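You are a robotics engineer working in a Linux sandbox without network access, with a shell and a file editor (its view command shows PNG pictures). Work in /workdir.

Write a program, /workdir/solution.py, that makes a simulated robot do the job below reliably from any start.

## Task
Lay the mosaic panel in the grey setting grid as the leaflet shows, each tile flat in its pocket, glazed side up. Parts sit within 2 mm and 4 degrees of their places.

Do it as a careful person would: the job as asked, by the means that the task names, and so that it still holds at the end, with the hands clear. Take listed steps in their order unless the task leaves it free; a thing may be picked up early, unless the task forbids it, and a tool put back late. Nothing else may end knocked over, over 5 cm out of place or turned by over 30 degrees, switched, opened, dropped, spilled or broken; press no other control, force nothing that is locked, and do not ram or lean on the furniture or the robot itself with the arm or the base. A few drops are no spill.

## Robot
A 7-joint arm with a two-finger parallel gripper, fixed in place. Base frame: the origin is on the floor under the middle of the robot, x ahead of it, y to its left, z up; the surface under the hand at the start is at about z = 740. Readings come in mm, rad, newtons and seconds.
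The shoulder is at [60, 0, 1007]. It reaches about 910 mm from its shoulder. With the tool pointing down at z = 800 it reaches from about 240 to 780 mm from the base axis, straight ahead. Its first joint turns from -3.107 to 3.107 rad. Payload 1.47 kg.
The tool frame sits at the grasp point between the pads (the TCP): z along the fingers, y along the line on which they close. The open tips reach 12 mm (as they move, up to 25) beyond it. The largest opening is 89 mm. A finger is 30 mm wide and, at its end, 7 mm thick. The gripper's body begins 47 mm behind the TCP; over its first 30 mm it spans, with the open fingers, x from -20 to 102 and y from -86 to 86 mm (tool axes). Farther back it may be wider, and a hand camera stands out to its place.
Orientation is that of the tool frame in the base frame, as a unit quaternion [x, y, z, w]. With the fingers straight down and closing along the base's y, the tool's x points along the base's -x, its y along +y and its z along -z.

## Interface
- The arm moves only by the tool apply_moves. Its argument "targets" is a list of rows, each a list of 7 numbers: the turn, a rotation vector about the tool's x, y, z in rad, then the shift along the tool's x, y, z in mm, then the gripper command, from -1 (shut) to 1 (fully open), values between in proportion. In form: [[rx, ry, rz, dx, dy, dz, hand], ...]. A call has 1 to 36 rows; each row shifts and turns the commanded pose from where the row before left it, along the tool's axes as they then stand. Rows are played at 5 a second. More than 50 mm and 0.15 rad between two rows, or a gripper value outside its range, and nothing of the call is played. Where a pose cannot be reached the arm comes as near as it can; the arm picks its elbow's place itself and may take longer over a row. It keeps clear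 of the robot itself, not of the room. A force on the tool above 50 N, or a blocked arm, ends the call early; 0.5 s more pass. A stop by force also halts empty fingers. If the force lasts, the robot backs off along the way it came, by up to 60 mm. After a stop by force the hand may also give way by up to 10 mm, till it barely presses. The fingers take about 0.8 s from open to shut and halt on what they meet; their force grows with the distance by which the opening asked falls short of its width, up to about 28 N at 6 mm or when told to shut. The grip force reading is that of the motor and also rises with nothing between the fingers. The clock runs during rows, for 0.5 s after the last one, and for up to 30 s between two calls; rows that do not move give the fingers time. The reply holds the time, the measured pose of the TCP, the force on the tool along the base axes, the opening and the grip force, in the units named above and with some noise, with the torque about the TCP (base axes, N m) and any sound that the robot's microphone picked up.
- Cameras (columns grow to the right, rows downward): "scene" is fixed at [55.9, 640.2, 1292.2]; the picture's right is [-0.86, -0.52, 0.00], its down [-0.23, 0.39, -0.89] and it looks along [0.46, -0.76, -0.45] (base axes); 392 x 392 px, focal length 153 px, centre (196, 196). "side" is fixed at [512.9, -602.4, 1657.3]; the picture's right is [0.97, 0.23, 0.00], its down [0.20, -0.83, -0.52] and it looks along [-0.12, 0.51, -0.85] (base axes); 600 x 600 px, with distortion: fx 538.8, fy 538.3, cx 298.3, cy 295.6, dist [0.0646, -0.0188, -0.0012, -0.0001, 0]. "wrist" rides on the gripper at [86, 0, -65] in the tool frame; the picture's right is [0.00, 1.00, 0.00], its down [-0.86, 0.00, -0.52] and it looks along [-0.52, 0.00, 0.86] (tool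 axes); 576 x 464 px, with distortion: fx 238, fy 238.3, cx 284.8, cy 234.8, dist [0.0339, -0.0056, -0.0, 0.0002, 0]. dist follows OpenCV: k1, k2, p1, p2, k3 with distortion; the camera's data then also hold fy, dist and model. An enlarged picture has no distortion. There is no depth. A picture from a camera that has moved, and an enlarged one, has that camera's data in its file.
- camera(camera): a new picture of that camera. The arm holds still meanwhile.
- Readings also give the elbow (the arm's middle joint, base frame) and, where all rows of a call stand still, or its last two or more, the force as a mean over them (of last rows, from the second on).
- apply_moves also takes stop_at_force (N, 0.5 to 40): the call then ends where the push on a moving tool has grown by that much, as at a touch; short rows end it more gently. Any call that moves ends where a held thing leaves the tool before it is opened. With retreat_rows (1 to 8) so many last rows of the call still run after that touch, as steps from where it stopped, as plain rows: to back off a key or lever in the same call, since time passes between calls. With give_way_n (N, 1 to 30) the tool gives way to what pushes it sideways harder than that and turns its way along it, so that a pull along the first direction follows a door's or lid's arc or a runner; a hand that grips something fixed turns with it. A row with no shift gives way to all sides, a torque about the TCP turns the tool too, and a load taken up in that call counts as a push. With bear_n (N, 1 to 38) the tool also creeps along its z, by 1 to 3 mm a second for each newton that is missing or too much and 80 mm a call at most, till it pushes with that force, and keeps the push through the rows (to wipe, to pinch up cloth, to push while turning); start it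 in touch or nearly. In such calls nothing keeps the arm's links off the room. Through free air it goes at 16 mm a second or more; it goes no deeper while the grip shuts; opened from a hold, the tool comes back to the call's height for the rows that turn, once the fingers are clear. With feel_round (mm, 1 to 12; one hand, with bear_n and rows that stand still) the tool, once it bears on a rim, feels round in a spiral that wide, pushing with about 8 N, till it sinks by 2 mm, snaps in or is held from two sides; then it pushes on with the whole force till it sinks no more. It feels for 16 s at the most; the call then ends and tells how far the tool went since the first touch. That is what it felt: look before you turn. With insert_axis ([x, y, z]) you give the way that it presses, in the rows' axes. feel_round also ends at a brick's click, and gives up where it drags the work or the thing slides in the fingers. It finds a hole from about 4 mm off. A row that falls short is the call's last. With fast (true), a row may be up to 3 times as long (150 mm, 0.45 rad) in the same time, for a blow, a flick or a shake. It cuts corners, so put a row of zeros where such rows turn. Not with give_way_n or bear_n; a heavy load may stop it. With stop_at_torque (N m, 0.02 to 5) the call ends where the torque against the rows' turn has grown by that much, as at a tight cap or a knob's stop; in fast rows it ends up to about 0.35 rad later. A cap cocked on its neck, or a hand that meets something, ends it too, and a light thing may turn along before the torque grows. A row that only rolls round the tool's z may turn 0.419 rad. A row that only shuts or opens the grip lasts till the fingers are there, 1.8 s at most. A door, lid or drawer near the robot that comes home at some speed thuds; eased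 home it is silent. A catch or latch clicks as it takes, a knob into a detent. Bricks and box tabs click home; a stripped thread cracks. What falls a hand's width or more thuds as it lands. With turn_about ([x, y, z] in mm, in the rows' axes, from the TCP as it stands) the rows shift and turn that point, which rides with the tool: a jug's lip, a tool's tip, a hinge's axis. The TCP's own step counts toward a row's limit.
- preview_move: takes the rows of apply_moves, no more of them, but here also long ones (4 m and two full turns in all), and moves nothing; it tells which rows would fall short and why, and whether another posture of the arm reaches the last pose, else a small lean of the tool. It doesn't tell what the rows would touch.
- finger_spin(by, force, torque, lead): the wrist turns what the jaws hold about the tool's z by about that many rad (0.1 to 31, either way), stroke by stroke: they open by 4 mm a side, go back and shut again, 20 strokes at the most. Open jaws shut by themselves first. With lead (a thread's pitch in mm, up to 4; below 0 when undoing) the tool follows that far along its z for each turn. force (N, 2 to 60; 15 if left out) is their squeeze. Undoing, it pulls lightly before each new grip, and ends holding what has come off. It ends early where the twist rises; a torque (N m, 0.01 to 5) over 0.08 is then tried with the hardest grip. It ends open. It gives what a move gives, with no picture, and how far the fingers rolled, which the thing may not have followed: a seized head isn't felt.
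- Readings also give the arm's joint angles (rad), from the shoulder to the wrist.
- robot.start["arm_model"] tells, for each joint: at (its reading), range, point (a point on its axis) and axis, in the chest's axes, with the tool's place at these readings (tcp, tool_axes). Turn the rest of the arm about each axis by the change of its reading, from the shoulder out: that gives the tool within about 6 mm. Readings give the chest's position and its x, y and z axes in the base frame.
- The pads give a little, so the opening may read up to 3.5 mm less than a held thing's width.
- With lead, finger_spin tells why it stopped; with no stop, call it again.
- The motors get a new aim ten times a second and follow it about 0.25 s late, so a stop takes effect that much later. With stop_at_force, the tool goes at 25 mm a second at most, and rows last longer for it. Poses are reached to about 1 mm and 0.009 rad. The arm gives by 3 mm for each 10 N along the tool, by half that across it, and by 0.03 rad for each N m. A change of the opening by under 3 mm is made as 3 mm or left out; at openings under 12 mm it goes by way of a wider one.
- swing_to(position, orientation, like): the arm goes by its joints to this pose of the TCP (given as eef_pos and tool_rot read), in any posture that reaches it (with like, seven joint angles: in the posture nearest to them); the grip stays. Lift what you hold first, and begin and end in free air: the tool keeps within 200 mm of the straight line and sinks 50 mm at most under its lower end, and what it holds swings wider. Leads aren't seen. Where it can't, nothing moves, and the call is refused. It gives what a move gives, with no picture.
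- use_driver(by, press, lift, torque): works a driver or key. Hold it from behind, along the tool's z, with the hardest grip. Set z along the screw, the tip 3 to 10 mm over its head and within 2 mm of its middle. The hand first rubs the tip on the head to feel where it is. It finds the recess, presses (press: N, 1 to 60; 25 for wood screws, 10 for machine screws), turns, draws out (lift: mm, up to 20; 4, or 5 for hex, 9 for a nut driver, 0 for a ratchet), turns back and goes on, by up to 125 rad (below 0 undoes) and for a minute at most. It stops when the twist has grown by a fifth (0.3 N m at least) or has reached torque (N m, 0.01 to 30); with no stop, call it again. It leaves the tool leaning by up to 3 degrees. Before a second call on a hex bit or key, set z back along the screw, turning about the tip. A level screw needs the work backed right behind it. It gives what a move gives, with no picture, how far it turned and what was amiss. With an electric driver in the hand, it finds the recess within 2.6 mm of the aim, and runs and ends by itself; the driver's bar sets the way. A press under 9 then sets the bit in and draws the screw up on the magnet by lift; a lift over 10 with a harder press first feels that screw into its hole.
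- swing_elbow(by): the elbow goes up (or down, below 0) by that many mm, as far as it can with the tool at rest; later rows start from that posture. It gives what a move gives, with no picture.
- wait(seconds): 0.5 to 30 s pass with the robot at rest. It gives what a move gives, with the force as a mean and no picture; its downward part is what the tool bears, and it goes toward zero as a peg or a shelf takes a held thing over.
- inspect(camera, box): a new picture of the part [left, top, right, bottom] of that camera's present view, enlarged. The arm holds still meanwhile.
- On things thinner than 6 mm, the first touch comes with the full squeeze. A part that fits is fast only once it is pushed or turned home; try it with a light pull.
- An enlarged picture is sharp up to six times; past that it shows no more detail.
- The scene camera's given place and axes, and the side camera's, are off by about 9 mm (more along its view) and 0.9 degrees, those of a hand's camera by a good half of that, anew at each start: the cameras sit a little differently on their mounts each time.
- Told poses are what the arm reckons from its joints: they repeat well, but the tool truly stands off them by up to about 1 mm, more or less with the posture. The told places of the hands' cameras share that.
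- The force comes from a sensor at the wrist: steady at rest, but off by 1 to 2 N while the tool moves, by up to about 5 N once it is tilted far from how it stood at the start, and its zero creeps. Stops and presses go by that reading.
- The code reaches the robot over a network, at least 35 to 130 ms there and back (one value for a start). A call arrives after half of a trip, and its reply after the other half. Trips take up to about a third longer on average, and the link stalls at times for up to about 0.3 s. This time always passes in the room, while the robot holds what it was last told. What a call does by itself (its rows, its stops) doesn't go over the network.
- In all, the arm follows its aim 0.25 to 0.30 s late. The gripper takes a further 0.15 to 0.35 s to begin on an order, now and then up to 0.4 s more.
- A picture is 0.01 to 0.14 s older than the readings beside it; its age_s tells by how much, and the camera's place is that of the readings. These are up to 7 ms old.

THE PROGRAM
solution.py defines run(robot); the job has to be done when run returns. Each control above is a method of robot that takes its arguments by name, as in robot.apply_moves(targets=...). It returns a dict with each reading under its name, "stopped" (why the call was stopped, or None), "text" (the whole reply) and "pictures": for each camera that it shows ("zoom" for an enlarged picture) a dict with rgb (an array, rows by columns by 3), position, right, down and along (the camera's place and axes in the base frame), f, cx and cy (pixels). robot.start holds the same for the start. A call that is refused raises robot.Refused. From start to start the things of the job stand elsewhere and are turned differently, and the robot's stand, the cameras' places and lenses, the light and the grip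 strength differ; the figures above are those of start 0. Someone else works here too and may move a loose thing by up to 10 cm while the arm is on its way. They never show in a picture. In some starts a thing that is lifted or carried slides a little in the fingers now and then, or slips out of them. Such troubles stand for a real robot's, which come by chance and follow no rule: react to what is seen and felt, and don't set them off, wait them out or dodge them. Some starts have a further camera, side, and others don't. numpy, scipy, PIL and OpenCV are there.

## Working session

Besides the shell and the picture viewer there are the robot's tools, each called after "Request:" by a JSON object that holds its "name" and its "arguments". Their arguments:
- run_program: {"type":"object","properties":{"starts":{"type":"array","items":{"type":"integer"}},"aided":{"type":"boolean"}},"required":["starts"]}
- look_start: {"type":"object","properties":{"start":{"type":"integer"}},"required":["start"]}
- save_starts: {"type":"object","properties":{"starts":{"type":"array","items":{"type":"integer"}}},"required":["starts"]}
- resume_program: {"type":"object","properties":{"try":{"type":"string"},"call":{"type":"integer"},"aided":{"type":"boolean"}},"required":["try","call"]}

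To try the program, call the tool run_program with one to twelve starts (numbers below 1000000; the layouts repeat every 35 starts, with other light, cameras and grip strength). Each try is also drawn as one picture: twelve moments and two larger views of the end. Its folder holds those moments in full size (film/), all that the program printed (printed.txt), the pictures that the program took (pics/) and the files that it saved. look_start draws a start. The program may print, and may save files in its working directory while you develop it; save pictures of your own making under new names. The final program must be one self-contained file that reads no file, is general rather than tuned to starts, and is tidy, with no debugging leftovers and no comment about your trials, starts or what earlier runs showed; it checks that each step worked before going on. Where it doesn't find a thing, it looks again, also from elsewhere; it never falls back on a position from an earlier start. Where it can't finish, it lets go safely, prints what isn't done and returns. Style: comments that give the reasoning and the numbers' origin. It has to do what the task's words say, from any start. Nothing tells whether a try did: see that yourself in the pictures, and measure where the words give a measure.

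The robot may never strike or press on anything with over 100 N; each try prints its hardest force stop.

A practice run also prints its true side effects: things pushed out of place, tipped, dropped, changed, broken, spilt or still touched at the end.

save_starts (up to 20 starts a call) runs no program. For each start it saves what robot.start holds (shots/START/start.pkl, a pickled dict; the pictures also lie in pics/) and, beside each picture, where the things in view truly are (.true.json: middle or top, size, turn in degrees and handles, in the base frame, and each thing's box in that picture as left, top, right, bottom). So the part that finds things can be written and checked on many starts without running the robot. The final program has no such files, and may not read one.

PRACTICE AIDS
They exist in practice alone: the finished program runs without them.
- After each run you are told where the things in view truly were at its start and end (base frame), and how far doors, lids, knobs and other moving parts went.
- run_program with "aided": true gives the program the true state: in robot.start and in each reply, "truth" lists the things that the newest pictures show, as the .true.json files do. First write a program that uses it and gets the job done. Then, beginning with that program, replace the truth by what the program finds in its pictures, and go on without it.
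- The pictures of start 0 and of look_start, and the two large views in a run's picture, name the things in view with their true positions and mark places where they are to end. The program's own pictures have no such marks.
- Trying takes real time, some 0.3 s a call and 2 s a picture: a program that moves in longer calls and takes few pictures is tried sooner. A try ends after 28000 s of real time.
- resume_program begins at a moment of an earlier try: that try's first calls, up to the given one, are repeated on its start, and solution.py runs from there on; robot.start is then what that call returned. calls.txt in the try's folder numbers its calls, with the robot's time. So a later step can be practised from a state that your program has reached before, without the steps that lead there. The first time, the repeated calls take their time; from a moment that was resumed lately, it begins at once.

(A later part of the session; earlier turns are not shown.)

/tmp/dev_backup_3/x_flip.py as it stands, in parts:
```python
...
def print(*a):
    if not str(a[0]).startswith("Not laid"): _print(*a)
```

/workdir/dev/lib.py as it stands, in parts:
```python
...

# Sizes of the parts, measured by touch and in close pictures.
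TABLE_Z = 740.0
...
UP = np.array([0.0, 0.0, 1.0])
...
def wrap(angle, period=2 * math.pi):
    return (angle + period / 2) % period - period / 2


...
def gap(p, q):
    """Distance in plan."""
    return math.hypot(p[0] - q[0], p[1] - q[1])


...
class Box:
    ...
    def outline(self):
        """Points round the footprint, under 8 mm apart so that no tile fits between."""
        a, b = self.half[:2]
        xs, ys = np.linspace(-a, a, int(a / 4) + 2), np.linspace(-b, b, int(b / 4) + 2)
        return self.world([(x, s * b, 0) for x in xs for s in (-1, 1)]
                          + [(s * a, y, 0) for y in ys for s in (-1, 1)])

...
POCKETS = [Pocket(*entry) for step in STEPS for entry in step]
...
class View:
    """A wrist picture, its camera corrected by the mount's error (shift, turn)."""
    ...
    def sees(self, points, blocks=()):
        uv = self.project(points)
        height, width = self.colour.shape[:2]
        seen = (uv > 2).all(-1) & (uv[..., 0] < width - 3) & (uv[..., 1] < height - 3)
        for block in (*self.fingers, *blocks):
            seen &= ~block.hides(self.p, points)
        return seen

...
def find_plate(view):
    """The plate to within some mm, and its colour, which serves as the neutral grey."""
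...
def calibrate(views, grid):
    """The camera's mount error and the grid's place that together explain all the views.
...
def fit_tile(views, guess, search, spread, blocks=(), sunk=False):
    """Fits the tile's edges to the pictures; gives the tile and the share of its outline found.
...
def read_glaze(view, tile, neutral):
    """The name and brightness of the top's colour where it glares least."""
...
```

Request:
{"name": "run_program", "arguments": {"starts": [164,165,166,167,168,169,170,171,172,173,174,175], "aided": false}}

```text
start 164: the program ran to its end; ended at 659 s after 490 calls; force stops 0; side effects: none; picture: runs/024_start164/film.png
truly, at the start (base frame, mm): green border strip middle [588.0, 266.0, 746.0], turned 67.0 degrees; white half tile middle [823.0, 270.0, 746.0], turned -90.0 degrees; green border strip middle [7.0, 553.0, 746.0], turned -59.0 degrees; yellow half tile middle [525.0, 101.0, 746.0], turned -101.0 degrees; white square tile middle [186.0, 332.0, 746.0], turned -125.0 degrees; grey half tile middle [625.0, 74.0, 746.0], turned -56.0 degrees; blue half tile middle [360.0, 164.0, 746.0], turned -6.0 degrees; grey half tile middle [285.0, 253.0, 746.0], turned -141.0 degrees; blue square tile middle [677.0, 197.0, 746.0], turned 58.0 degrees; yellow square tile middle [553.0, 30.0, 746.0], turned -134.0 degrees; yellow square tile middle [281.0, 472.0, 746.0], turned -110.0 degrees; blue square tile middle [366.0, 747.0, 746.0], turned -122.0 degrees; grey half tile middle [333.0, 578.0, 746.0], turned 135.0 degrees; blue half tile middle [244.0, 675.0, 746.0], turned -71.0 degrees; grey half tile middle [516.0, 399.0, 746.0], turned 130.0 degrees; white square tile middle [707.0, -31.0,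 746.0], turned 171.0 degrees
truly, at the end (base frame, mm): green border strip middle [390.0, 430.0, 758.0], turned 135.0 degrees; white half tile middle [353.0, 283.0, 758.0], turned -45.0 degrees; green border strip middle [500.0, 320.0, 758.0], turned -45.0 degrees; yellow half tile middle [464.0, 228.0, 758.0], turned -135.0 degrees; white square tile middle [362.0, 402.0, 758.0], turned -135.0 degrees; grey half tile middle [390.0, 283.0, 758.0], turned -45.0 degrees; blue half tile middle [445.0, 338.0, 758.0], turned -45.0 degrees; grey half tile middle [463.0, 302.0, 758.0], turned -135.0 degrees; blue square tile middle [491.0, 274.0, 758.0], turned 45.0 degrees; yellow square tile middle [381.0, 348.0, 758.0], turned -135.0 degrees; yellow square tile middle [418.0, 311.0, 758.0], turned -135.0 degrees; blue square tile middle [308.0, 384.0, 758.0], turned -135.0 degrees; grey half tile middle [335.0, 356.0, 758.0], turned 44.0 degrees; blue half tile middle [354.0, 319.0, 758.0], turned -44.0 degrees; grey half tile middle [408.0, 375.0, 758.0], turned 135.0 degrees; white square tile middle [437.0, 256.0, 758.0], turned -135.0 degrees
All 20 tiles lie flat in their pockets.

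start 165: the program ran to its end; ended at 815 s after 597 calls; force stops 0; side effects: none; picture: runs/024_start165/film.png
truly, at the start (base frame, mm): green border strip middle [297.0, 248.0, 746.0], turned -23.0 degrees; white half tile middle [608.0, 267.0, 746.0], turned 87.0 degrees; green border strip middle [141.0, 768.0, 746.0], turned -16.0 degrees; yellow half tile middle [742.0, 263.0, 746.0], turned 117.0 degrees; white square tile middle [190.0, 653.0, 746.0], turned 45.0 degrees; grey half tile middle [816.0, 207.0, 746.0], turned -85.0 degrees; blue half tile middle [246.0, 487.0, 746.0], turned -48.0 degrees; grey half tile middle [569.0, 340.0, 746.0], turned 31.0 degrees; blue square tile middle [753.0, 14.0, 746.0], turned 12.0 degrees; yellow square tile middle [553.0, 53.0, 746.0], turned 19.0 degrees; yellow square tile middle [109.0, 474.0, 746.0], turned -116.0 degrees; blue square tile middle [330.0, 744.0, 746.0], turned -83.0 degrees; grey half tile middle [321.0, 562.0, 746.0], turned -12.0 degrees; blue half tile middle [218.0, 371.0, 746.0], turned 81.0 degrees; grey half tile middle [-12.0, 613.0, 746.0], turned 178.0 degrees; white square tile middle [641.0, -49.0, 746.0], turned 81.0 degrees
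truly, at the end (base frame, mm): green border strip middle [390.0, 430.0, 758.0], turned -45.0 degrees; white half tile middle [353.0, 283.0, 758.0], turned 135.0 degrees; green border strip middle [409.0, 228.0, 758.0], turned -45.0 degrees; yellow half tile middle [464.0, 228.0, 758.0], turned -135.0 degrees; white square tile middle [362.0, 403.0, 758.0], turned 45.0 degrees; grey half tile middle [390.0, 283.0, 758.0], turned -45.0 degrees; blue half tile middle [353.0, 320.0, 758.0], turned -45.0 degrees; grey half tile middle [464.0, 301.0, 758.0], turned 45.0 degrees; blue square tile middle [491.0, 274.0, 758.0], turned 45.0 degrees; yellow square tile middle [382.0, 347.0, 758.0], turned 45.0 degrees; yellow square tile middle [418.0, 311.0, 758.0], turned -135.0 degrees; blue square tile middle [308.0, 385.0, 758.0], turned -135.0 degrees; grey half tile middle [409.0, 375.0, 758.0], turned -45.0 degrees; blue half tile middle [445.0, 338.0, 758.0], turned 134.0 degrees; grey half tile middle [335.0, 357.0, 758.0], turned 45.0 degrees; white square tile middle [436.0, 255.0, 758.0], turned 135.0 degrees
Slips from the fingers: 2.  Nudges off a rib: 0.
All 20 tiles lie flat in their pockets.

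start 166: the program ran to its end; ended at 657 s after 466 calls; force stops 0; side effects: none; picture: runs/024_start166/film.png
truly, at the start (base frame, mm): green border strip middle [646.0, 290.0, 746.0], turned -127.0 degrees; white half tile middle [622.0, 120.0, 746.0], turned -22.0 degrees; green border strip middle [353.0, 563.0, 746.0], turned 84.0 degrees; yellow half tile middle [460.0, 145.0, 746.0], turned 67.0 degrees; white square tile middle [174.0, 589.0, 746.0], turned 49.0 degrees; grey half tile middle [558.0, 215.0, 746.0], turned -44.0 degrees; blue half tile middle [114.0, 477.0, 746.0], turned 106.0 degrees; grey half tile middle [650.0, 194.0, 746.0], turned 136.0 degrees; blue square tile middle [573.0, 30.0, 746.0], turned 18.0 degrees; yellow square tile middle [839.0, 236.0, 746.0], turned 165.0 degrees; yellow square tile middle [581.0, 400.0, 746.0], turned -99.0 degrees; blue square tile middle [94.0, 674.0, 746.0], turned 68.0 degrees; grey half tile middle [340.0, 256.0, 746.0], turned 121.0 degrees; blue half tile middle [253.0, 333.0, 746.0], turned 95.0 degrees; grey half tile middle [187.0, 394.0, 746.0], turned -14.0 degrees; white square tile middle [413.0, 198.0, 746.0], turned 145.0 degrees
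truly, at the end (base frame, mm): green border strip middle [426.0, 466.0, 758.0], turned -45.0 degrees; white half tile middle [389.0, 319.0, 758.0], turned -44.0 degrees; green border strip middle [536.0, 355.0, 758.0], turned 135.0 degrees; yellow half tile middle [371.0, 466.0, 758.0], turned 45.0 degrees; white square tile middle [398.0, 438.0, 758.0], turned 45.0 degrees; grey half tile middle [499.0, 337.0, 758.0], turned 45.0 degrees; blue half tile middle [389.0, 356.0, 758.0], turned 135.0 degrees; grey half tile middle [425.0, 319.0, 758.0], turned 134.0 degrees; blue square tile middle [527.0, 309.0, 758.0], turned 45.0 degrees; yellow square tile middle [453.0, 346.0, 758.0], turned -135.0 degrees; yellow square tile middle [416.0, 383.0, 758.0], turned -45.0 degrees; blue square tile middle [343.0, 420.0, 758.0], turned 45.0 degrees; grey half tile middle [444.0, 411.0, 758.0], turned 135.0 degrees; blue half tile middle [481.0, 374.0, 758.0], turned 134.0 degrees; grey half tile middle [370.0, 392.0, 758.0], turned 45.0 degrees; white square tile middle [472.0, 291.0, 758.0], turned 135.0 degrees
All 20 tiles lie flat in their pockets.

start 167: the program ran to its end; ended at 713 s after 508 calls; force stops 0; side effects: none; picture: runs/024_start167/film.png
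truly, at the start (base frame, mm): green border strip middle [662.0, 223.0, 746.0], turned 95.0 degrees; white half tile middle [763.0, 105.0, 746.0], turned -152.0 degrees; green border strip middle [451.0, 667.0, 746.0], turned 47.0 degrees; yellow half tile middle [442.0, 101.0, 746.0], turned 148.0 degrees; white square tile middle [196.0, 615.0, 746.0], turned 135.0 degrees; grey half tile middle [648.0, 97.0, 746.0], turned -58.0 degrees; blue half tile middle [355.0, 146.0, 746.0], turned -87.0 degrees; grey half tile middle [803.0, 226.0, 746.0], turned 75.0 degrees; blue square tile middle [598.0, 155.0, 746.0], turned -127.0 degrees; yellow square tile middle [827.0, 161.0, 746.0], turned 43.0 degrees; yellow square tile middle [234.0, 324.0, 746.0], turned 162.0 degrees; blue square tile middle [170.0, 372.0, 746.0], turned 56.0 degrees; grey half tile middle [135.0, 657.0, 746.0], turned 148.0 degrees; blue half tile middle [299.0, 209.0, 746.0], turned -89.0 degrees; grey half tile middle [71.0, 443.0, 746.0], turned 0.0 degrees; white square tile middle [585.0, -66.0, 746.0], turned 175.0 degrees
truly, at the end (base frame, mm): green border strip middle [334.0, 303.0, 758.0], turned 135.0 degrees; white half tile middle [389.0, 248.0, 758.0], turned -44.0 degrees; green border strip middle [444.0, 192.0, 758.0], turned -45.0 degrees; yellow half tile middle [499.0, 192.0, 758.0], turned -136.0 degrees; white square tile middle [398.0, 367.0, 758.0], turned 135.0 degrees; grey half tile middle [499.0, 266.0, 758.0], turned 46.0 degrees; blue half tile middle [389.0, 285.0, 758.0], turned -45.0 degrees; grey half tile middle [426.0, 248.0, 758.0], turned 135.0 degrees; blue square tile middle [527.0, 238.0, 758.0], turned -135.0 degrees; yellow square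 tile middle [453.0, 275.0, 758.0], turned 45.0 degrees; yellow square tile middle [416.0, 311.0, 758.0], turned 135.0 degrees; blue square tile middle [343.0, 349.0, 758.0], turned 45.0 degrees; grey half tile middle [371.0, 321.0, 758.0], turned 44.0 degrees; blue half tile middle [481.0, 303.0, 758.0], turned -45.0 degrees; grey half tile middle [444.0, 340.0, 758.0], turned -45.0 degrees; white square tile middle [472.0, 220.0, 758.0], turned -135.0 degrees
All 20 tiles lie flat in their pockets.

start 168: the program ran to its end; ended at 658 s after 497 calls; force stops 0; side effects: none; picture: runs/024_start168/film.png
truly, at the start (base frame, mm): green border strip middle [521.0, 436.0, 746.0], turned 128.0 degrees; white half tile middle [597.0, 224.0, 746.0], turned -97.0 degrees; green border strip middle [339.0, 577.0, 746.0], turned -78.0 degrees; yellow half tile middle [231.0, 272.0, 746.0], turned -36.0 degrees; white square tile middle [73.0, 672.0, 746.0], turned -5.0 degrees; grey half tile middle [570.0, 302.0, 746.0], turned 85.0 degrees; blue half tile middle [-31.0, 543.0, 746.0], turned 94.0 degrees; grey half tile middle [478.0, 297.0, 746.0], turned 171.0 degrees; blue square tile middle [534.0, 1.0, 746.0], turned 78.0 degrees; yellow square tile middle [618.0, 115.0, 746.0], turned -4.0 degrees; yellow square tile middle [98.0, 415.0, 746.0], turned -36.0 degrees; blue square tile middle [180.0, 342.0, 746.0], turned 132.0 degrees; grey half tile middle [306.0, 673.0, 746.0], turned 137.0 degrees; blue half tile middle [212.0, 577.0, 746.0], turned -141.0 degrees; grey half tile middle [26.0, 620.0, 746.0], turned 143.0 degrees; white square tile middle [679.0, 187.0, 746.0], turned -46.0 degrees
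truly, at the end (base frame, mm): green border strip middle [320.0, 501.0, 758.0], turned 135.0 degrees; white half tile middle [283.0, 354.0, 758.0], turned -45.0 degrees; green border strip middle [430.0, 391.0, 758.0], turned -45.0 degrees; yellow half tile middle [264.0, 501.0, 758.0], turned -135.0 degrees; white square tile middle [292.0, 473.0, 758.0], turned -45.0 degrees; grey half tile middle [264.0, 428.0, 758.0], turned 45.0 degrees; blue half tile middle [283.0, 391.0, 758.0], turned 135.0 degrees; grey half tile middle [393.0, 372.0, 758.0], turned -135.0 degrees; blue square tile middle [237.0, 455.0, 758.0], turned 135.0 degrees; yellow square tile middle [310.0, 418.0, 758.0], turned 45.0 degrees; yellow square tile middle [347.0, 382.0, 758.0], turned -45.0 degrees; blue square tile middle [421.0, 345.0, 758.0], turned 135.0 degrees; grey half tile middle [320.0, 353.0, 758.0], turned 135.0 degrees; blue half tile middle [374.0, 408.0, 758.0], turned 135.0 degrees; grey half tile middle [338.0, 446.0, 758.0], turned 135.0 degrees; white square tile middle [365.0, 327.0, 758.0], turned -45.0 degrees
All 20 tiles lie flat in their pockets.

start 169: the program ran to its end; ended at 672 s after 496 calls; force stops 0; side effects: none; picture: runs/024_start169/film.png
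truly, at the start (base frame, mm): green border strip middle [690.0, -307.0, 746.0], turned -50.0 degrees; white half tile middle [437.0, -315.0, 746.0], turned -150.0 degrees; green border strip middle [414.0, 410.0, 746.0], turned 100.0 degrees; yellow half tile middle [602.0, -57.0, 746.0], turned 64.0 degrees; white square tile middle [558.0, 301.0, 746.0], turned 91.0 degrees; grey half tile middle [545.0, -443.0, 746.0], turned -66.0 degrees; blue half tile middle [330.0, -110.0, 746.0], turned -160.0 degrees; grey half tile middle [588.0, -336.0, 746.0], turned -166.0 degrees; blue square tile middle [310.0, -369.0, 746.0], turned -106.0 degrees; yellow square tile middle [315.0, -214.0, 746.0], turned 4.0 degrees; yellow square tile middle [766.0, 279.0, 746.0], turned -131.0 degrees; blue square tile middle [676.0, 307.0, 746.0], turned 160.0 degrees; grey half tile middle [565.0, 184.0, 746.0], turned 110.0 degrees; blue half tile middle [316.0, -27.0, 746.0], turned -144.0 degrees; grey half tile middle [475.0, 196.0, 746.0], turned -152.0 degrees; white square tile middle [569.0, -224.0, 746.0], turned -95.0 degrees
truly, at the end (base frame, mm): green border strip middle [530.0, 78.0, 758.0], turned -90.0 degrees; white half tile middle [530.0, 0.0, 758.0], turned -90.0 degrees; green border strip middle [400.0, 78.0, 758.0], turned 90.0 degrees; yellow half tile middle [491.0, 117.0, 758.0], turned -1.0 degrees; white square tile middle [491.0, 78.0, 758.0], turned 90.0 degrees; grey half tile middle [426.0, -26.0, 758.0], turned -90.0 degrees; blue half tile middle [426.0, 26.0, 758.0], turned -91.0 degrees; grey half tile middle [439.0, 64.0, 758.0], turned 180.0 degrees; blue square tile middle [491.0, -104.0, 758.0], turned -90.0 degrees; yellow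 square tile middle [465.0, 26.0, 758.0], turned 90.0 degrees; yellow square tile middle [465.0, -26.0, 758.0], turned 180.0 degrees; blue square tile middle [439.0, 104.0, 758.0], turned 180.0 degrees; grey half tile middle [491.0, -66.0, 758.0], turned 0.0 degrees; blue half tile middle [504.0, -26.0, 758.0], turned -90.0 degrees; grey half tile middle [504.0, 26.0, 758.0], turned -90.0 degrees; white square tile middle [439.0, -78.0, 758.0], turned -90.0 degrees
All 20 tiles lie flat in their pockets.

start 170: the program ran to its end; ended at 684 s after 501 calls; force stops 0; side effects: none; picture: runs/024_start170/film.png
truly, at the start (base frame, mm): green border strip middle [680.0, -374.0, 746.0], turned -166.0 degrees; white half tile middle [335.0, -276.0, 746.0], turned 140.0 degrees; green border strip middle [590.0, 167.0, 746.0], turned -117.0 degrees; yellow half tile middle [332.0, -19.0, 746.0], turned -36.0 degrees; white square tile middle [411.0, 307.0, 746.0], turned 10.0 degrees; grey half tile middle [659.0, -532.0, 746.0], turned -84.0 degrees; blue half tile middle [415.0, 126.0, 746.0], turned 111.0 degrees; grey half tile middle [399.0, -357.0, 746.0], turned 97.0 degrees; blue square tile middle [458.0, -520.0, 746.0], turned -15.0 degrees; yellow square tile middle [533.0, -531.0, 746.0], turned -103.0 degrees; yellow square tile middle [531.0, 417.0, 746.0], turned 72.0 degrees; blue square tile middle [701.0, 280.0, 746.0], turned -88.0 degrees; grey half tile middle [511.0, 245.0, 746.0], turned -93.0 degrees; blue half tile middle [316.0, 100.0, 746.0], turned 115.0 degrees; grey half tile middle [601.0, 41.0, 746.0], turned 154.0 degrees; white square tile middle [444.0, -250.0, 746.0], turned -176.0 degrees
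truly, at the end (base frame, mm): green border strip middle [400.0, -128.0, 758.0], turned -90.0 degrees; white half tile middle [400.0, -50.0, 758.0], turned 89.0 degrees; green border strip middle [530.0, -128.0, 758.0], turned -90.0 degrees; yellow half tile middle [439.0, -167.0, 758.0], turned 0.0 degrees; white square tile middle [491.0, 28.0, 758.0], turned 0.0 degrees; grey half tile middle [426.0, -76.0, 758.0], turned -89.0 degrees; blue half tile middle [504.0, -76.0, 758.0], turned 90.0 degrees; grey half tile middle [491.0, -115.0, 758.0], turned -180.0 degrees; blue square tile middle [491.0, -154.0, 758.0], turned 0.0 degrees; yellow square tile middle [465.0, -77.0, 758.0], turned -90.0 degrees; yellow square tile middle [465.0, -24.0, 758.0], turned -1.0 degrees; blue square tile middle [439.0, 54.0, 758.0], turned -90.0 degrees; grey half tile middle [439.0, 15.0, 758.0], turned -180.0 degrees; blue half tile middle [426.0, -24.0, 758.0], turned 90.0 degrees; grey half tile middle [504.0, -24.0, 758.0], turned 90.0 degrees; white square tile middle [439.0, -129.0, 758.0], turned 180.0 degrees
All 20 tiles lie flat in their pockets.

start 171: the program ran to its end; ended at 707 s after 519 calls; force stops 0; side effects: none; picture: runs/024_start171/film.png
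truly, at the start (base frame, mm): green border strip middle [377.0, -305.0, 746.0], turned 24.0 degrees; white half tile middle [537.0, -203.0, 746.0], turned 111.0 degrees; green border strip middle [474.0, 373.0, 746.0], turned 110.0 degrees; yellow half tile middle [635.0, -501.0, 746.0], turned 76.0 degrees; white square tile middle [552.0, -43.0, 746.0], turned -97.0 degrees; grey half tile middle [360.0, -596.0, 746.0], turned 15.0 degrees; blue half tile middle [268.0, 85.0, 746.0], turned -132.0 degrees; grey half tile middle [536.0, -125.0, 746.0], turned -99.0 degrees; blue square tile middle [525.0, -576.0, 746.0], turned -88.0 degrees; yellow square tile middle [327.0, -484.0, 746.0], turned -37.0 degrees; yellow square tile middle [351.0, 79.0, 746.0], turned 156.0 degrees; blue square tile middle [360.0, 406.0, 746.0], turned 92.0 degrees; grey half tile middle [510.0, 170.0, 746.0], turned -114.0 degrees; blue half tile middle [264.0, 193.0, 746.0], turned 171.0 degrees; grey half tile middle [288.0, -88.0, 746.0], turned 148.0 degrees; white square tile middle [283.0, -179.0, 746.0], turned 93.0 degrees
truly, at the end (base frame, mm): green border strip middle [480.0, -22.0, 758.0], turned 90.0 degrees; white half tile middle [480.0, -101.0, 758.0], turned 90.0 degrees; green border strip middle [350.0, -178.0, 758.0], turned 90.0 degrees; yellow half tile middle [389.0, -218.0, 758.0], turned 0.0 degrees; white square tile middle [441.0, -22.0, 758.0], turned -90.0 degrees; grey half tile middle [376.0, -126.0, 758.0], turned 90.0 degrees; blue half tile middle [454.0, -126.0, 758.0], turned -90.0 degrees; grey half tile middle [454.0, -74.0, 758.0], turned -90.0 degrees; blue square tile middle [389.0, 3.0, 758.0], turned 0.0 degrees; yellow square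 tile middle [415.0, -127.0, 758.0], turned 0.0 degrees; yellow square tile middle [415.0, -74.0, 758.0], turned 90.0 degrees; blue square tile middle [441.0, -204.0, 758.0], turned 0.0 degrees; grey half tile middle [389.0, -35.0, 758.0], turned 179.0 degrees; blue half tile middle [376.0, -74.0, 758.0], turned 91.0 degrees; grey half tile middle [441.0, -165.0, 758.0], turned 179.0 degrees; white square tile middle [389.0, -178.0, 758.0], turned 90.0 degrees
All 20 tiles lie flat in their pockets.

start 172: the program ran to its end; ended at 744 s after 560 calls; force stops 0; side effects: none; picture: runs/024_start172/film.png
truly, at the start (base frame, mm): green border strip middle [722.0, -341.0, 746.0], turned 134.0 degrees; white half tile middle [369.0, -502.0, 746.0], turned -90.0 degrees; green border strip middle [511.0, 175.0, 746.0], turned -18.0 degrees; yellow half tile middle [370.0, -434.0, 746.0], turned 132.0 degrees; white square tile middle [444.0, 96.0, 746.0], turned 82.0 degrees; grey half tile middle [424.0, -602.0, 746.0], turned 161.0 degrees; blue half tile middle [359.0, 176.0, 746.0], turned -116.0 degrees; grey half tile middle [590.0, -194.0, 746.0], turned -167.0 degrees; blue square tile middle [543.0, -500.0, 746.0], turned 57.0 degrees; yellow square tile middle [348.0, -326.0, 746.0], turned 143.0 degrees; yellow square tile middle [326.0, -127.0, 746.0], turned 65.0 degrees; blue square tile middle [417.0, 295.0, 746.0], turned -1.0 degrees; grey half tile middle [656.0, 259.0, 746.0], turned -62.0 degrees; blue half tile middle [572.0, 45.0, 746.0], turned -85.0 degrees; grey half tile middle [343.0, 82.0, 746.0], turned -151.0 degrees; white square tile middle [566.0, -303.0, 746.0], turned -53.0 degrees
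truly, at the end (base frame, mm): green border strip middle [530.0, -178.0, 758.0], turned 90.0 degrees; white half tile middle [400.0, -100.0, 758.0], turned -90.0 degrees; green border strip middle [530.0, -23.0, 758.0], turned -90.0 degrees; yellow half tile middle [439.0, -217.0, 758.0], turned -180.0 degrees; white square tile middle [491.0, -22.0, 758.0], turned 90.0 degrees; grey half tile middle [426.0, -126.0, 758.0], turned -89.0 degrees; blue half tile middle [504.0, -126.0, 758.0], turned -90.0 degrees; grey half tile middle [491.0, -166.0, 758.0], turned 0.0 degrees; blue square tile middle [491.0, -204.0, 758.0], turned 90.0 degrees; yellow square tile middle [465.0, -75.0, 758.0], turned 180.0 degrees; yellow square tile middle [465.0, -126.0, 758.0], turned 90.0 degrees; blue square tile middle [439.0, 4.0, 758.0], turned 0.0 degrees; grey half tile middle [439.0, -35.0, 758.0], turned 180.0 degrees; blue half tile middle [426.0, -74.0, 758.0], turned -91.0 degrees; grey half tile middle [504.0, -74.0, 758.0], turned -91.0 degrees; white square tile middle [439.0, -178.0, 758.0], turned -90.0 degrees
Slips from the fingers: 1.  Nudges off a rib: 1.
All 20 tiles lie flat in their pockets.

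start 173: the program ran to its end; ended at 630 s after 492 calls; force stops 0; side effects: none; picture: runs/024_start173/film.png
truly, at the start (base frame, mm): green border strip middle [658.0, 309.0, 746.0], turned -53.0 degrees; white half tile middle [591.0, 86.0, 746.0], turned 163.0 degrees; green border strip middle [174.0, 454.0, 746.0], turned -141.0 degrees; yellow half tile middle [527.0, 138.0, 746.0], turned 134.0 degrees; white square tile middle [133.0, 671.0, 746.0], turned -46.0 degrees; grey half tile middle [558.0, 387.0, 746.0], turned 145.0 degrees; blue half tile middle [231.0, 416.0, 746.0], turned 155.0 degrees; grey half tile middle [326.0, 173.0, 746.0], turned -152.0 degrees; blue square tile middle [535.0, 23.0, 746.0], turned 99.0 degrees; yellow square tile middle [777.0, 303.0, 746.0], turned 103.0 degrees; yellow square tile middle [162.0, 332.0, 746.0], turned -143.0 degrees; blue square tile middle [271.0, 582.0, 746.0], turned -170.0 degrees; grey half tile middle [76.0, 540.0, 746.0], turned -128.0 degrees; blue half tile middle [89.0, 468.0, 746.0], turned 159.0 degrees; grey half tile middle [260.0, 717.0, 746.0], turned -34.0 degrees; white square tile middle [657.0, 141.0, 746.0], turned 113.0 degrees
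truly, at the end (base frame, mm): green border strip middle [500.0, 320.0, 758.0], turned -45.0 degrees; white half tile middle [354.0, 283.0, 758.0], turned 135.0 degrees; green border strip middle [298.0, 338.0, 758.0], turned 135.0 degrees; yellow half tile middle [336.0, 430.0, 758.0], turned -135.0 degrees; white square tile middle [363.0, 403.0, 758.0], turned -44.0 degrees; grey half tile middle [408.0, 375.0, 758.0], turned 136.0 degrees; blue half tile middle [445.0, 338.0, 758.0], turned 135.0 degrees; grey half tile middle [463.0, 302.0, 758.0], turned -135.0 degrees; blue square tile middle [491.0, 274.0, 758.0], turned 135.0 degrees; yellow square tile middle [418.0, 310.0, 758.0], turned 135.0 degrees; yellow square tile middle [382.0, 347.0, 758.0], turned -135.0 degrees; blue square tile middle [307.0, 385.0, 758.0], turned 135.0 degrees; grey half tile middle [335.0, 356.0, 758.0], turned -135.0 degrees; blue half tile middle [354.0, 320.0, 758.0], turned 135.0 degrees; grey half tile middle [390.0, 283.0, 758.0], turned -45.0 degrees; white square tile middle [436.0, 256.0, 758.0], turned 135.0 degrees
Slips from the fingers: 1.  Nudges off a rib: 0.
All 20 tiles lie flat in their pockets.

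start 174: the program ran to its end; ended at 622 s after 459 calls; force stops 0; side effects: none; picture: runs/024_start174/film.png
truly, at the start (base frame, mm): green border strip middle [715.0, -311.0, 746.0], turned -84.0 degrees; white half tile middle [573.0, -96.0, 746.0], turned 27.0 degrees; green border strip middle [282.0, 300.0, 746.0], turned 20.0 degrees; yellow half tile middle [271.0, -142.0, 746.0], turned 32.0 degrees; white square tile middle [651.0, 397.0, 746.0], turned -19.0 degrees; grey half tile middle [423.0, -316.0, 746.0], turned 177.0 degrees; blue half tile middle [378.0, 314.0, 746.0], turned -129.0 degrees; grey half tile middle [265.0, -65.0, 746.0], turned 135.0 degrees; blue square tile middle [473.0, -459.0, 746.0], turned 30.0 degrees; yellow square tile middle [455.0, -197.0, 746.0], turned 92.0 degrees; yellow square tile middle [414.0, 235.0, 746.0], turned 51.0 degrees; blue square tile middle [568.0, 466.0, 746.0], turned 41.0 degrees; grey half tile middle [577.0, -16.0, 746.0], turned -77.0 degrees; blue half tile middle [441.0, 466.0, 746.0], turned 105.0 degrees; grey half tile middle [515.0, 251.0, 746.0], turned -35.0 degrees; white square tile middle [342.0, -273.0, 746.0], turned 70.0 degrees
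truly, at the end (base frame, mm): green border strip middle [350.0, -78.0, 758.0], turned -90.0 degrees; white half tile middle [480.0, 0.0, 758.0], turned 90.0 degrees; green border strip middle [480.0, -78.0, 758.0], turned -90.0 degrees; yellow half tile middle [441.0, 116.0, 758.0], turned 0.0 degrees; white square tile middle [389.0, -78.0, 758.0], turned -90.0 degrees; grey half tile middle [376.0, -26.0, 758.0], turned -90.0 degrees; blue half tile middle [454.0, -26.0, 758.0], turned -91.0 degrees; grey half tile middle [441.0, -65.0, 758.0], turned 180.0 degrees; blue square tile middle [441.0, -105.0, 758.0], turned 90.0 degrees; yellow square tile middle [415.0, 26.0, 758.0], turned 90.0 degrees; yellow square tile middle [415.0, -26.0, 758.0], turned 0.0 degrees; blue square tile middle [389.0, 104.0, 758.0], turned 0.0 degrees; grey half tile middle [454.0, 26.0, 758.0], turned -90.0 degrees; blue half tile middle [376.0, 26.0, 758.0], turned 90.0 degrees; grey half tile middle [389.0, 65.0, 758.0], turned 1.0 degrees; white square tile middle [441.0, 78.0, 758.0], turned 90.0 degrees
All 20 tiles lie flat in their pockets.

start 175: the program ran to its end; ended at 574 s after 447 calls; force stops 0; side effects: none; picture: runs/024_start175/film.png
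truly, at the start (base frame, mm): green border strip middle [573.0, -402.0, 746.0], turned -84.0 degrees; white half tile middle [352.0, -181.0, 746.0], turned -108.0 degrees; green border strip middle [321.0, 109.0, 746.0], turned 123.0 degrees; yellow half tile middle [613.0, -309.0, 746.0], turned -162.0 degrees; white square tile middle [369.0, 215.0, 746.0], turned 77.0 degrees; grey half tile middle [417.0, -473.0, 746.0], turned 0.0 degrees; blue half tile middle [380.0, 309.0, 746.0], turned 93.0 degrees; grey half tile middle [590.0, -41.0, 746.0], turned -35.0 degrees; blue square tile middle [407.0, -253.0, 746.0], turned 10.0 degrees; yellow square tile middle [475.0, -180.0, 746.0], turned -94.0 degrees; yellow square tile middle [620.0, 376.0, 746.0], turned 104.0 degrees; blue square tile middle [616.0, 65.0, 746.0], turned -49.0 degrees; grey half tile middle [493.0, 284.0, 746.0], turned -34.0 degrees; blue half tile middle [471.0, 212.0, 746.0], turned 81.0 degrees; grey half tile middle [472.0, 449.0, 746.0], turned -77.0 degrees; white square tile middle [334.0, -52.0, 746.0], turned -102.0 degrees
truly, at the end (base frame, mm): green border strip middle [400.0, -78.0, 758.0], turned -90.0 degrees; white half tile middle [400.0, 0.0, 758.0], turned -90.0 degrees; green border strip middle [400.0, 78.0, 758.0], turned 90.0 degrees; yellow half tile middle [439.0, -117.0, 758.0], turned -180.0 degrees; white square tile middle [491.0, 78.0, 758.0], turned 89.0 degrees; grey half tile middle [426.0, -26.0, 758.0], turned 90.0 degrees; blue half tile middle [426.0, 26.0, 758.0], turned 90.0 degrees; grey half tile middle [504.0, 26.0, 758.0], turned -90.0 degrees; blue square tile middle [439.0, 104.0, 758.0], turned 90.0 degrees; yellow square tile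 middle [465.0, 26.0, 758.0], turned -90.0 degrees; yellow square tile middle [465.0, -26.0, 758.0], turned 90.0 degrees; blue square tile middle [491.0, -104.0, 758.0], turned -90.0 degrees; grey half tile middle [491.0, -65.0, 758.0], turned 0.0 degrees; blue half tile middle [504.0, -26.0, 758.0], turned 90.0 degrees; grey half tile middle [439.0, 65.0, 758.0], turned -180.0 degrees; white square tile middle [439.0, -78.0, 758.0], turned -90.0 degrees
All 20 tiles lie flat in their pockets.
```

```bash
cd /workdir; cat > dev/measure.py <<'E'
import sys, glob, json, math
import numpy as np
from PIL import Image
sys.path.insert(0,'dev')
from lib import *
def load(f, mount=np.zeros(6)):
    d=json.load(open(f.replace('.png','.json'))); d['rgb']=np.array(Image.open(f).convert('RGB'))
    return View(d, mount)
for run in sorted(glob.glob('runs/%s_*'%sys.argv[1])):
    wr=sorted(glob.glob(run+'/pics/*wrist.png')); zs=sorted(glob.glob(run+'/pics/*zoom.png'))
    grid,neutral=next(filter(None,(find_plate(load(f)) for f in wr[1:4])))
    found=calibrate([load(f) for f in zs[:5]],grid)
    if not found: print(run,'no calibration'); continue
    mount,grid=found
    T=[p.tile(grid) for p in POCKETS]
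    res=[[] for _ in T]
    for f in zs[-2:]:
        v=load(f,mount)
        for i,t in enumerate(T):
            if v.sees(t.outline()+UP*6).mean()<0.95: continue
            tile,share=fit_tile([v],t,{0:(5,.5),1:(5,.5),5:(.09,.03)},(3,3,1.5,.05,.05,.04),[o for o in T if o is not t],sunk=True)
            if share>0.6: res[i].append((share,gap(tile.p,t.p),tile.p[2]-t.p[2],math.degrees(abs(wrap(tile.yaw-t.yaw))),math.degrees(tile.tilt),read_glaze(v,t,neutral)[0]==t.colour))
    best=np.array([max(r) for r in res if r],float)
    print(run,'measured',len(best),'max shift %.1f  dz %.1f..%.1f  turn %.1f  tilt %.1f  right colour %d'%(best[:,1].max(),best[:,2].min(),best[:,2].max(),best[:,3].max(),best[:,4].max(),sum(any(x[5] for x in r) for r in res)))
E
python3 dev/measure.py 024; python3 - <<'E'
from PIL import Image, ImageDraw
import glob
W=Image.new('RGB',(1680,4*340))
for k,s in enumerate(range(164,176)):
    f=sorted(glob.glob(f'runs/024_start{s}/pics/*zoom*.png'))
    for j,g in enumerate(f[-2:]):
        im=Image.open(g).convert('RGB'); im=im.resize((420,336)).crop((70,0,350,336)); ImageDraw.Draw(im).text((4,4),str(s),fill=(255,0,0))
        W.paste(im,(560*(k%3)+280*j,340*(k//3)))
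W.save('dev/end024.png')
E
```

```text
runs/024_start164 measured 20 max shift 1.6  dz -0.1..1.3  turn 1.3  tilt 3.2  right colour 20
runs/024_start165 measured 20 max shift 1.3  dz -0.3..1.2  turn 1.0  tilt 2.7  right colour 20
runs/024_start166 measured 20 max shift 1.4  dz -0.4..1.3  turn 0.8  tilt 2.0  right colour 20
runs/024_start167 measured 20 max shift 1.1  dz -0.5..2.1  turn 1.1  tilt 4.1  right colour 20
runs/024_start168 measured 20 max shift 1.5  dz -0.1..3.2  turn 0.6  tilt 3.4  right colour 20
runs/024_start169 measured 20 max shift 1.4  dz 0.2..2.4  turn 0.8  tilt 2.8  right colour 20
runs/024_start170 measured 20 max shift 1.2  dz 0.3..3.6  turn 0.9  tilt 3.6  right colour 20
runs/024_start171 measured 20 max shift 1.5  dz 0.1..2.7  turn 0.9  tilt 4.1  right colour 20
runs/024_start172 measured 20 max shift 1.1  dz 0.0..1.6  turn 1.3  tilt 2.6  right colour 20
runs/024_start173 measured 20 max shift 1.6  dz -0.2..1.9  turn 0.6  tilt 2.9  right colour 20
runs/024_start174 measured 20 max shift 1.3  dz -0.2..2.9  turn 1.4  tilt 3.1  right colour 20
runs/024_start175 measured 20 max shift 1.3  dz -0.1..1.5  turn 0.7  tilt 2.8  right colour 20
```

View /workdir/dev/end024.png

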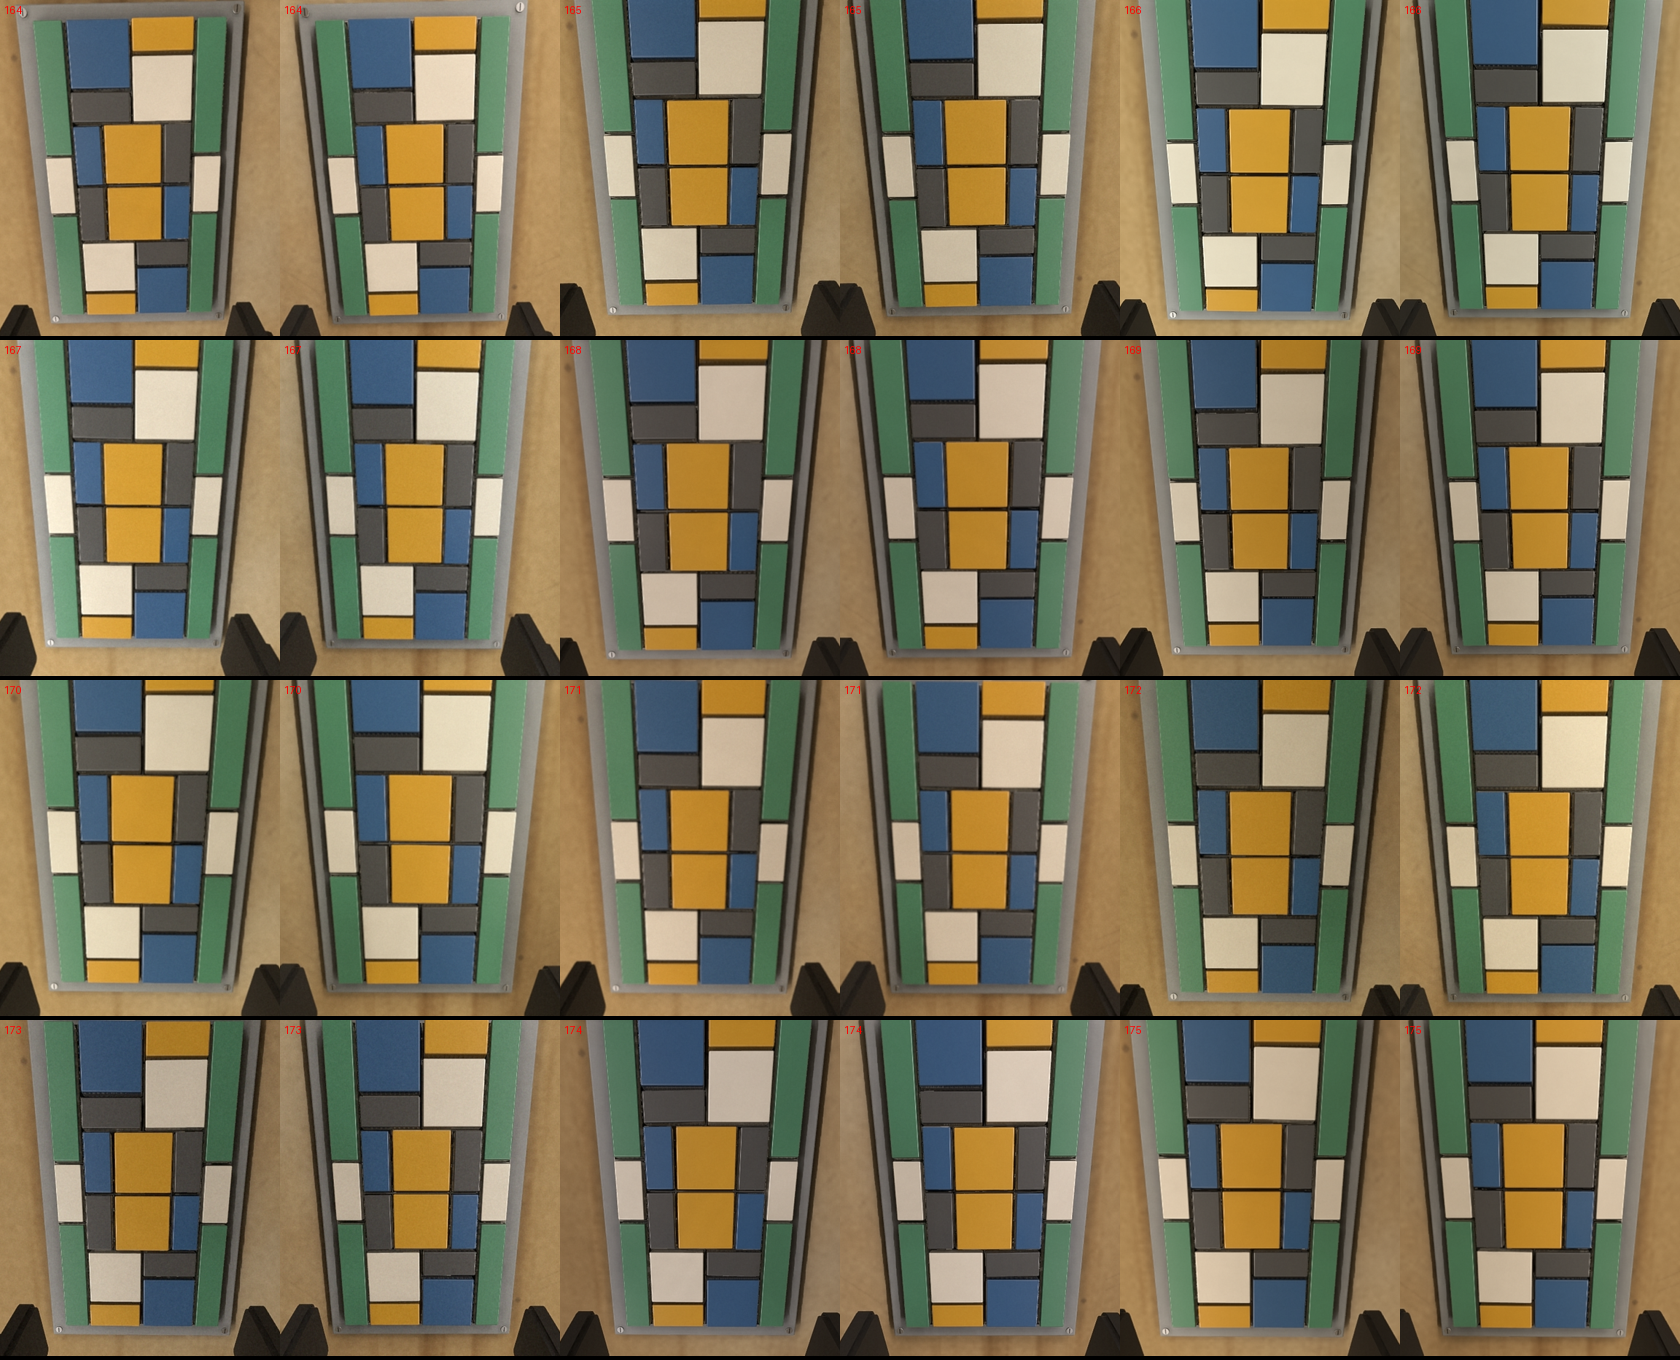

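```bash
cd /workdir; cat >> dev/measure.py <<'E'
    for p,r in zip(POCKETS,res):
        b=max(r)
        if b[2]>1.8 or b[4]>2.6: print('    ',p,[tuple(round(float(x),1) for x in e[1:5]) for e in r])
E
python3 dev/measure.py 024 | grep -v measured | awk '{print}' | cut -c1-150; echo; python3 dev/measure.py 024 | cut -c1-60 | grep -B0 -n "green\|white 49 x 23\|yellow 49 x 23\|runs/"
```

```text
     the green 101 x 23 tile at column 1, row 1 [(1.2, 1.1, 0.1, 3.2), (0.6, 1.1, 0.2, 3.4)]
     the green 101 x 23 tile at column 7, row 1 [(1.6, 0.7, 0.0, 2.8), (1.5, 0.8, 0.1, 3.0)]
     the green 101 x 23 tile at column 1, row 1 [(0.6, 0.9, 0.3, 2.7)]
     the green 101 x 23 tile at column 7, row 1 [(0.2, 1.0, 0.3, 2.6)]
     the green 101 x 23 tile at column 1, row 1 [(0.6, 1.3, 0.3, 3.9)]
     the green 101 x 23 tile at column 7, row 1 [(0.4, 1.5, 0.1, 4.1)]
     the yellow 49 x 49 tile at column 6, row 3 [(0.5, 1.9, 0.3, 0.7), (0.8, 2.1, 0.5, 0.9)]
     the white 49 x 49 tile at column 8, row 4 [(0.4, 2.1, 0.1, 2.4), (1.0, 1.8, 0.3, 1.4)]
     the green 101 x 23 tile at column 1, row 1 [(1.1, 1.1, 0.3, 3.4)]
     the green 101 x 23 tile at column 7, row 1 [(0.6, 0.9, 0.2, 2.9)]
     the yellow 49 x 49 tile at column 6, row 3 [(1.2, 3.2, 0.0, 0.2), (0.8, 2.8, 0.2, 0.4)]
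     the green 101 x 23 tile at column 1, row 1 [(0.6, 1.1, 0.7, 2.8)]
     the grey 49 x 23 tile at column 4, row 2 [(0.6, 0.7, 0.3, 1.7), (0.9, 2.4, 0.3, 2.8)]
     the green 101 x 23 tile at column 1, row 1 [(0.7, 1.3, 0.2, 3.5)]
     the green 101 x 23 tile at column 7, row 1 [(0.8, 1.2, 0.2, 3.6)]
     the white 49 x 49 tile at column 2, row 2 [(0.6, 1.8, 0.0, 1.6), (0.6, 2.2, 0.1, 2.1)]
     the yellow 49 x 49 tile at column 6, row 3 [(1.2, 3.6, 0.3, 0.9), (0.8, 1.5, 0.2, 1.4)]
     the blue 49 x 49 tile at column 1, row 4 [(0.8, 2.3, 0.2, 1.1)]
     the green 101 x 23 tile at column 1, row 1 [(0.5, 1.3, 0.3, 3.4)]
     the white 49 x 23 tile at column 5, row 1 [(0.4, 1.4, 0.1, 2.7), (0.3, 1.6, 0.1, 2.7)]
     the green 101 x 23 tile at column 7, row 1 [(0.8, 1.2, 0.1, 4.1)]
     the white 49 x 49 tile at column 2, row 2 [(0.5, 2.4, 0.1, 1.8), (0.2, 2.5, 0.1, 2.7)]
     the yellow 49 x 49 tile at column 4, row 3 [(0.4, 2.3, 0.1, 1.5), (0.2, 2.2, 0.1, 1.3)]
     the yellow 49 x 49 tile at column 6, row 3 [(0.2, 3.0, 0.5, 0.7), (0.3, 2.7, 0.2, 1.4)]
     the blue 49 x 49 tile at column 1, row 4 [(1.5, 2.2, 0.1, 1.5)]
     the white 49 x 49 tile at column 8, row 4 [(0.6, 2.4, 0.0, 2.6), (1.2, 2.2, 0.2, 1.8)]
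     the green 101 x 23 tile at column 1, row 1 [(0.7, 0.9, 0.1, 2.6)]
     the green 101 x 23 tile at column 1, row 1 [(1.0, 1.1, 0.6, 2.9)]
     the white 49 x 49 tile at column 8, row 4 [(0.6, 1.1, 0.0, 1.2), (1.6, 1.9, 0.1, 1.1)]
     the green 101 x 23 tile at column 1, row 1 [(0.8, 1.2, 0.4, 3.1)]
     the yellow 49 x 49 tile at column 6, row 3 [(1.3, 2.9, 0.3, 1.6), (0.9, -0.3, 0.0, 0.7)]
     the green 101 x 23 tile at column 1, row 1 [(0.0, 1.0, 0.2, 2.8)]

1:runs/024_start164 measured 20 max shift 1.6  dz -0.1..1.3  t
2:     the green 101 x 23 tile at column 1, row 1 [(1.2, 1.1, 
3:     the green 101 x 23 tile at column 7, row 1 [(1.6, 0.7, 
4:runs/024_start165 measured 20 max shift 1.3  dz -0.3..1.2  t
5:     the green 101 x 23 tile at column 1, row 1 [(0.6, 0.9, 
6:     the green 101 x 23 tile at column 7, row 1 [(0.2, 1.0, 
7:runs/024_start166 measured 20 max shift 1.4  dz -0.4..1.3  t
8:runs/024_start167 measured 20 max shift 1.1  dz -0.5..2.1  t
9:     the green 101 x 23 tile at column 1, row 1 [(0.6, 1.3, 
10:     the green 101 x 23 tile at column 7, row 1 [(0.4, 1.5, 
--
13:runs/024_start168 measured 20 max shift 1.5  dz -0.1..3.2  t
14:     the green 101 x 23 tile at column 1, row 1 [(1.1, 1.1, 
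15:     the green 101 x 23 tile at column 7, row 1 [(0.6, 0.9, 
--
17:runs/024_start169 measured 20 max shift 1.4  dz 0.2..2.4  tu
18:     the green 101 x 23 tile at column 1, row 1 [(0.6, 1.1, 
--
20:runs/024_start170 measured 20 max shift 1.2  dz 0.3..3.6  tu
21:     the green 101 x 23 tile at column 1, row 1 [(0.7, 1.3, 
22:     the green 101 x 23 tile at column 7, row 1 [(0.8, 1.2, 
--
26:runs/024_start171 measured 20 max shift 1.5  dz 0.1..2.7  tu
27:     the green 101 x 23 tile at column 1, row 1 [(0.5, 1.3, 
28:     the white 49 x 23 tile at column 5, row 1 [(0.4, 1.4, 0
29:     the green 101 x 23 tile at column 7, row 1 [(0.8, 1.2, 
--
35:runs/024_start172 measured 20 max shift 1.1  dz 0.0..1.6  tu
36:     the green 101 x 23 tile at column 1, row 1 [(0.7, 0.9, 
37:runs/024_start173 measured 20 max shift 1.6  dz -0.2..1.9  t
38:     the green 101 x 23 tile at column 1, row 1 [(1.0, 1.1, 
--
40:runs/024_start174 measured 20 max shift 1.3  dz -0.2..2.9  t
41:     the green 101 x 23 tile at column 1, row 1 [(0.8, 1.2, 
--
43:runs/024_start175 measured 20 max shift 1.3  dz -0.1..1.5  t
44:     the green 101 x 23 tile at column 1, row 1 [(0.0, 1.0, 
```

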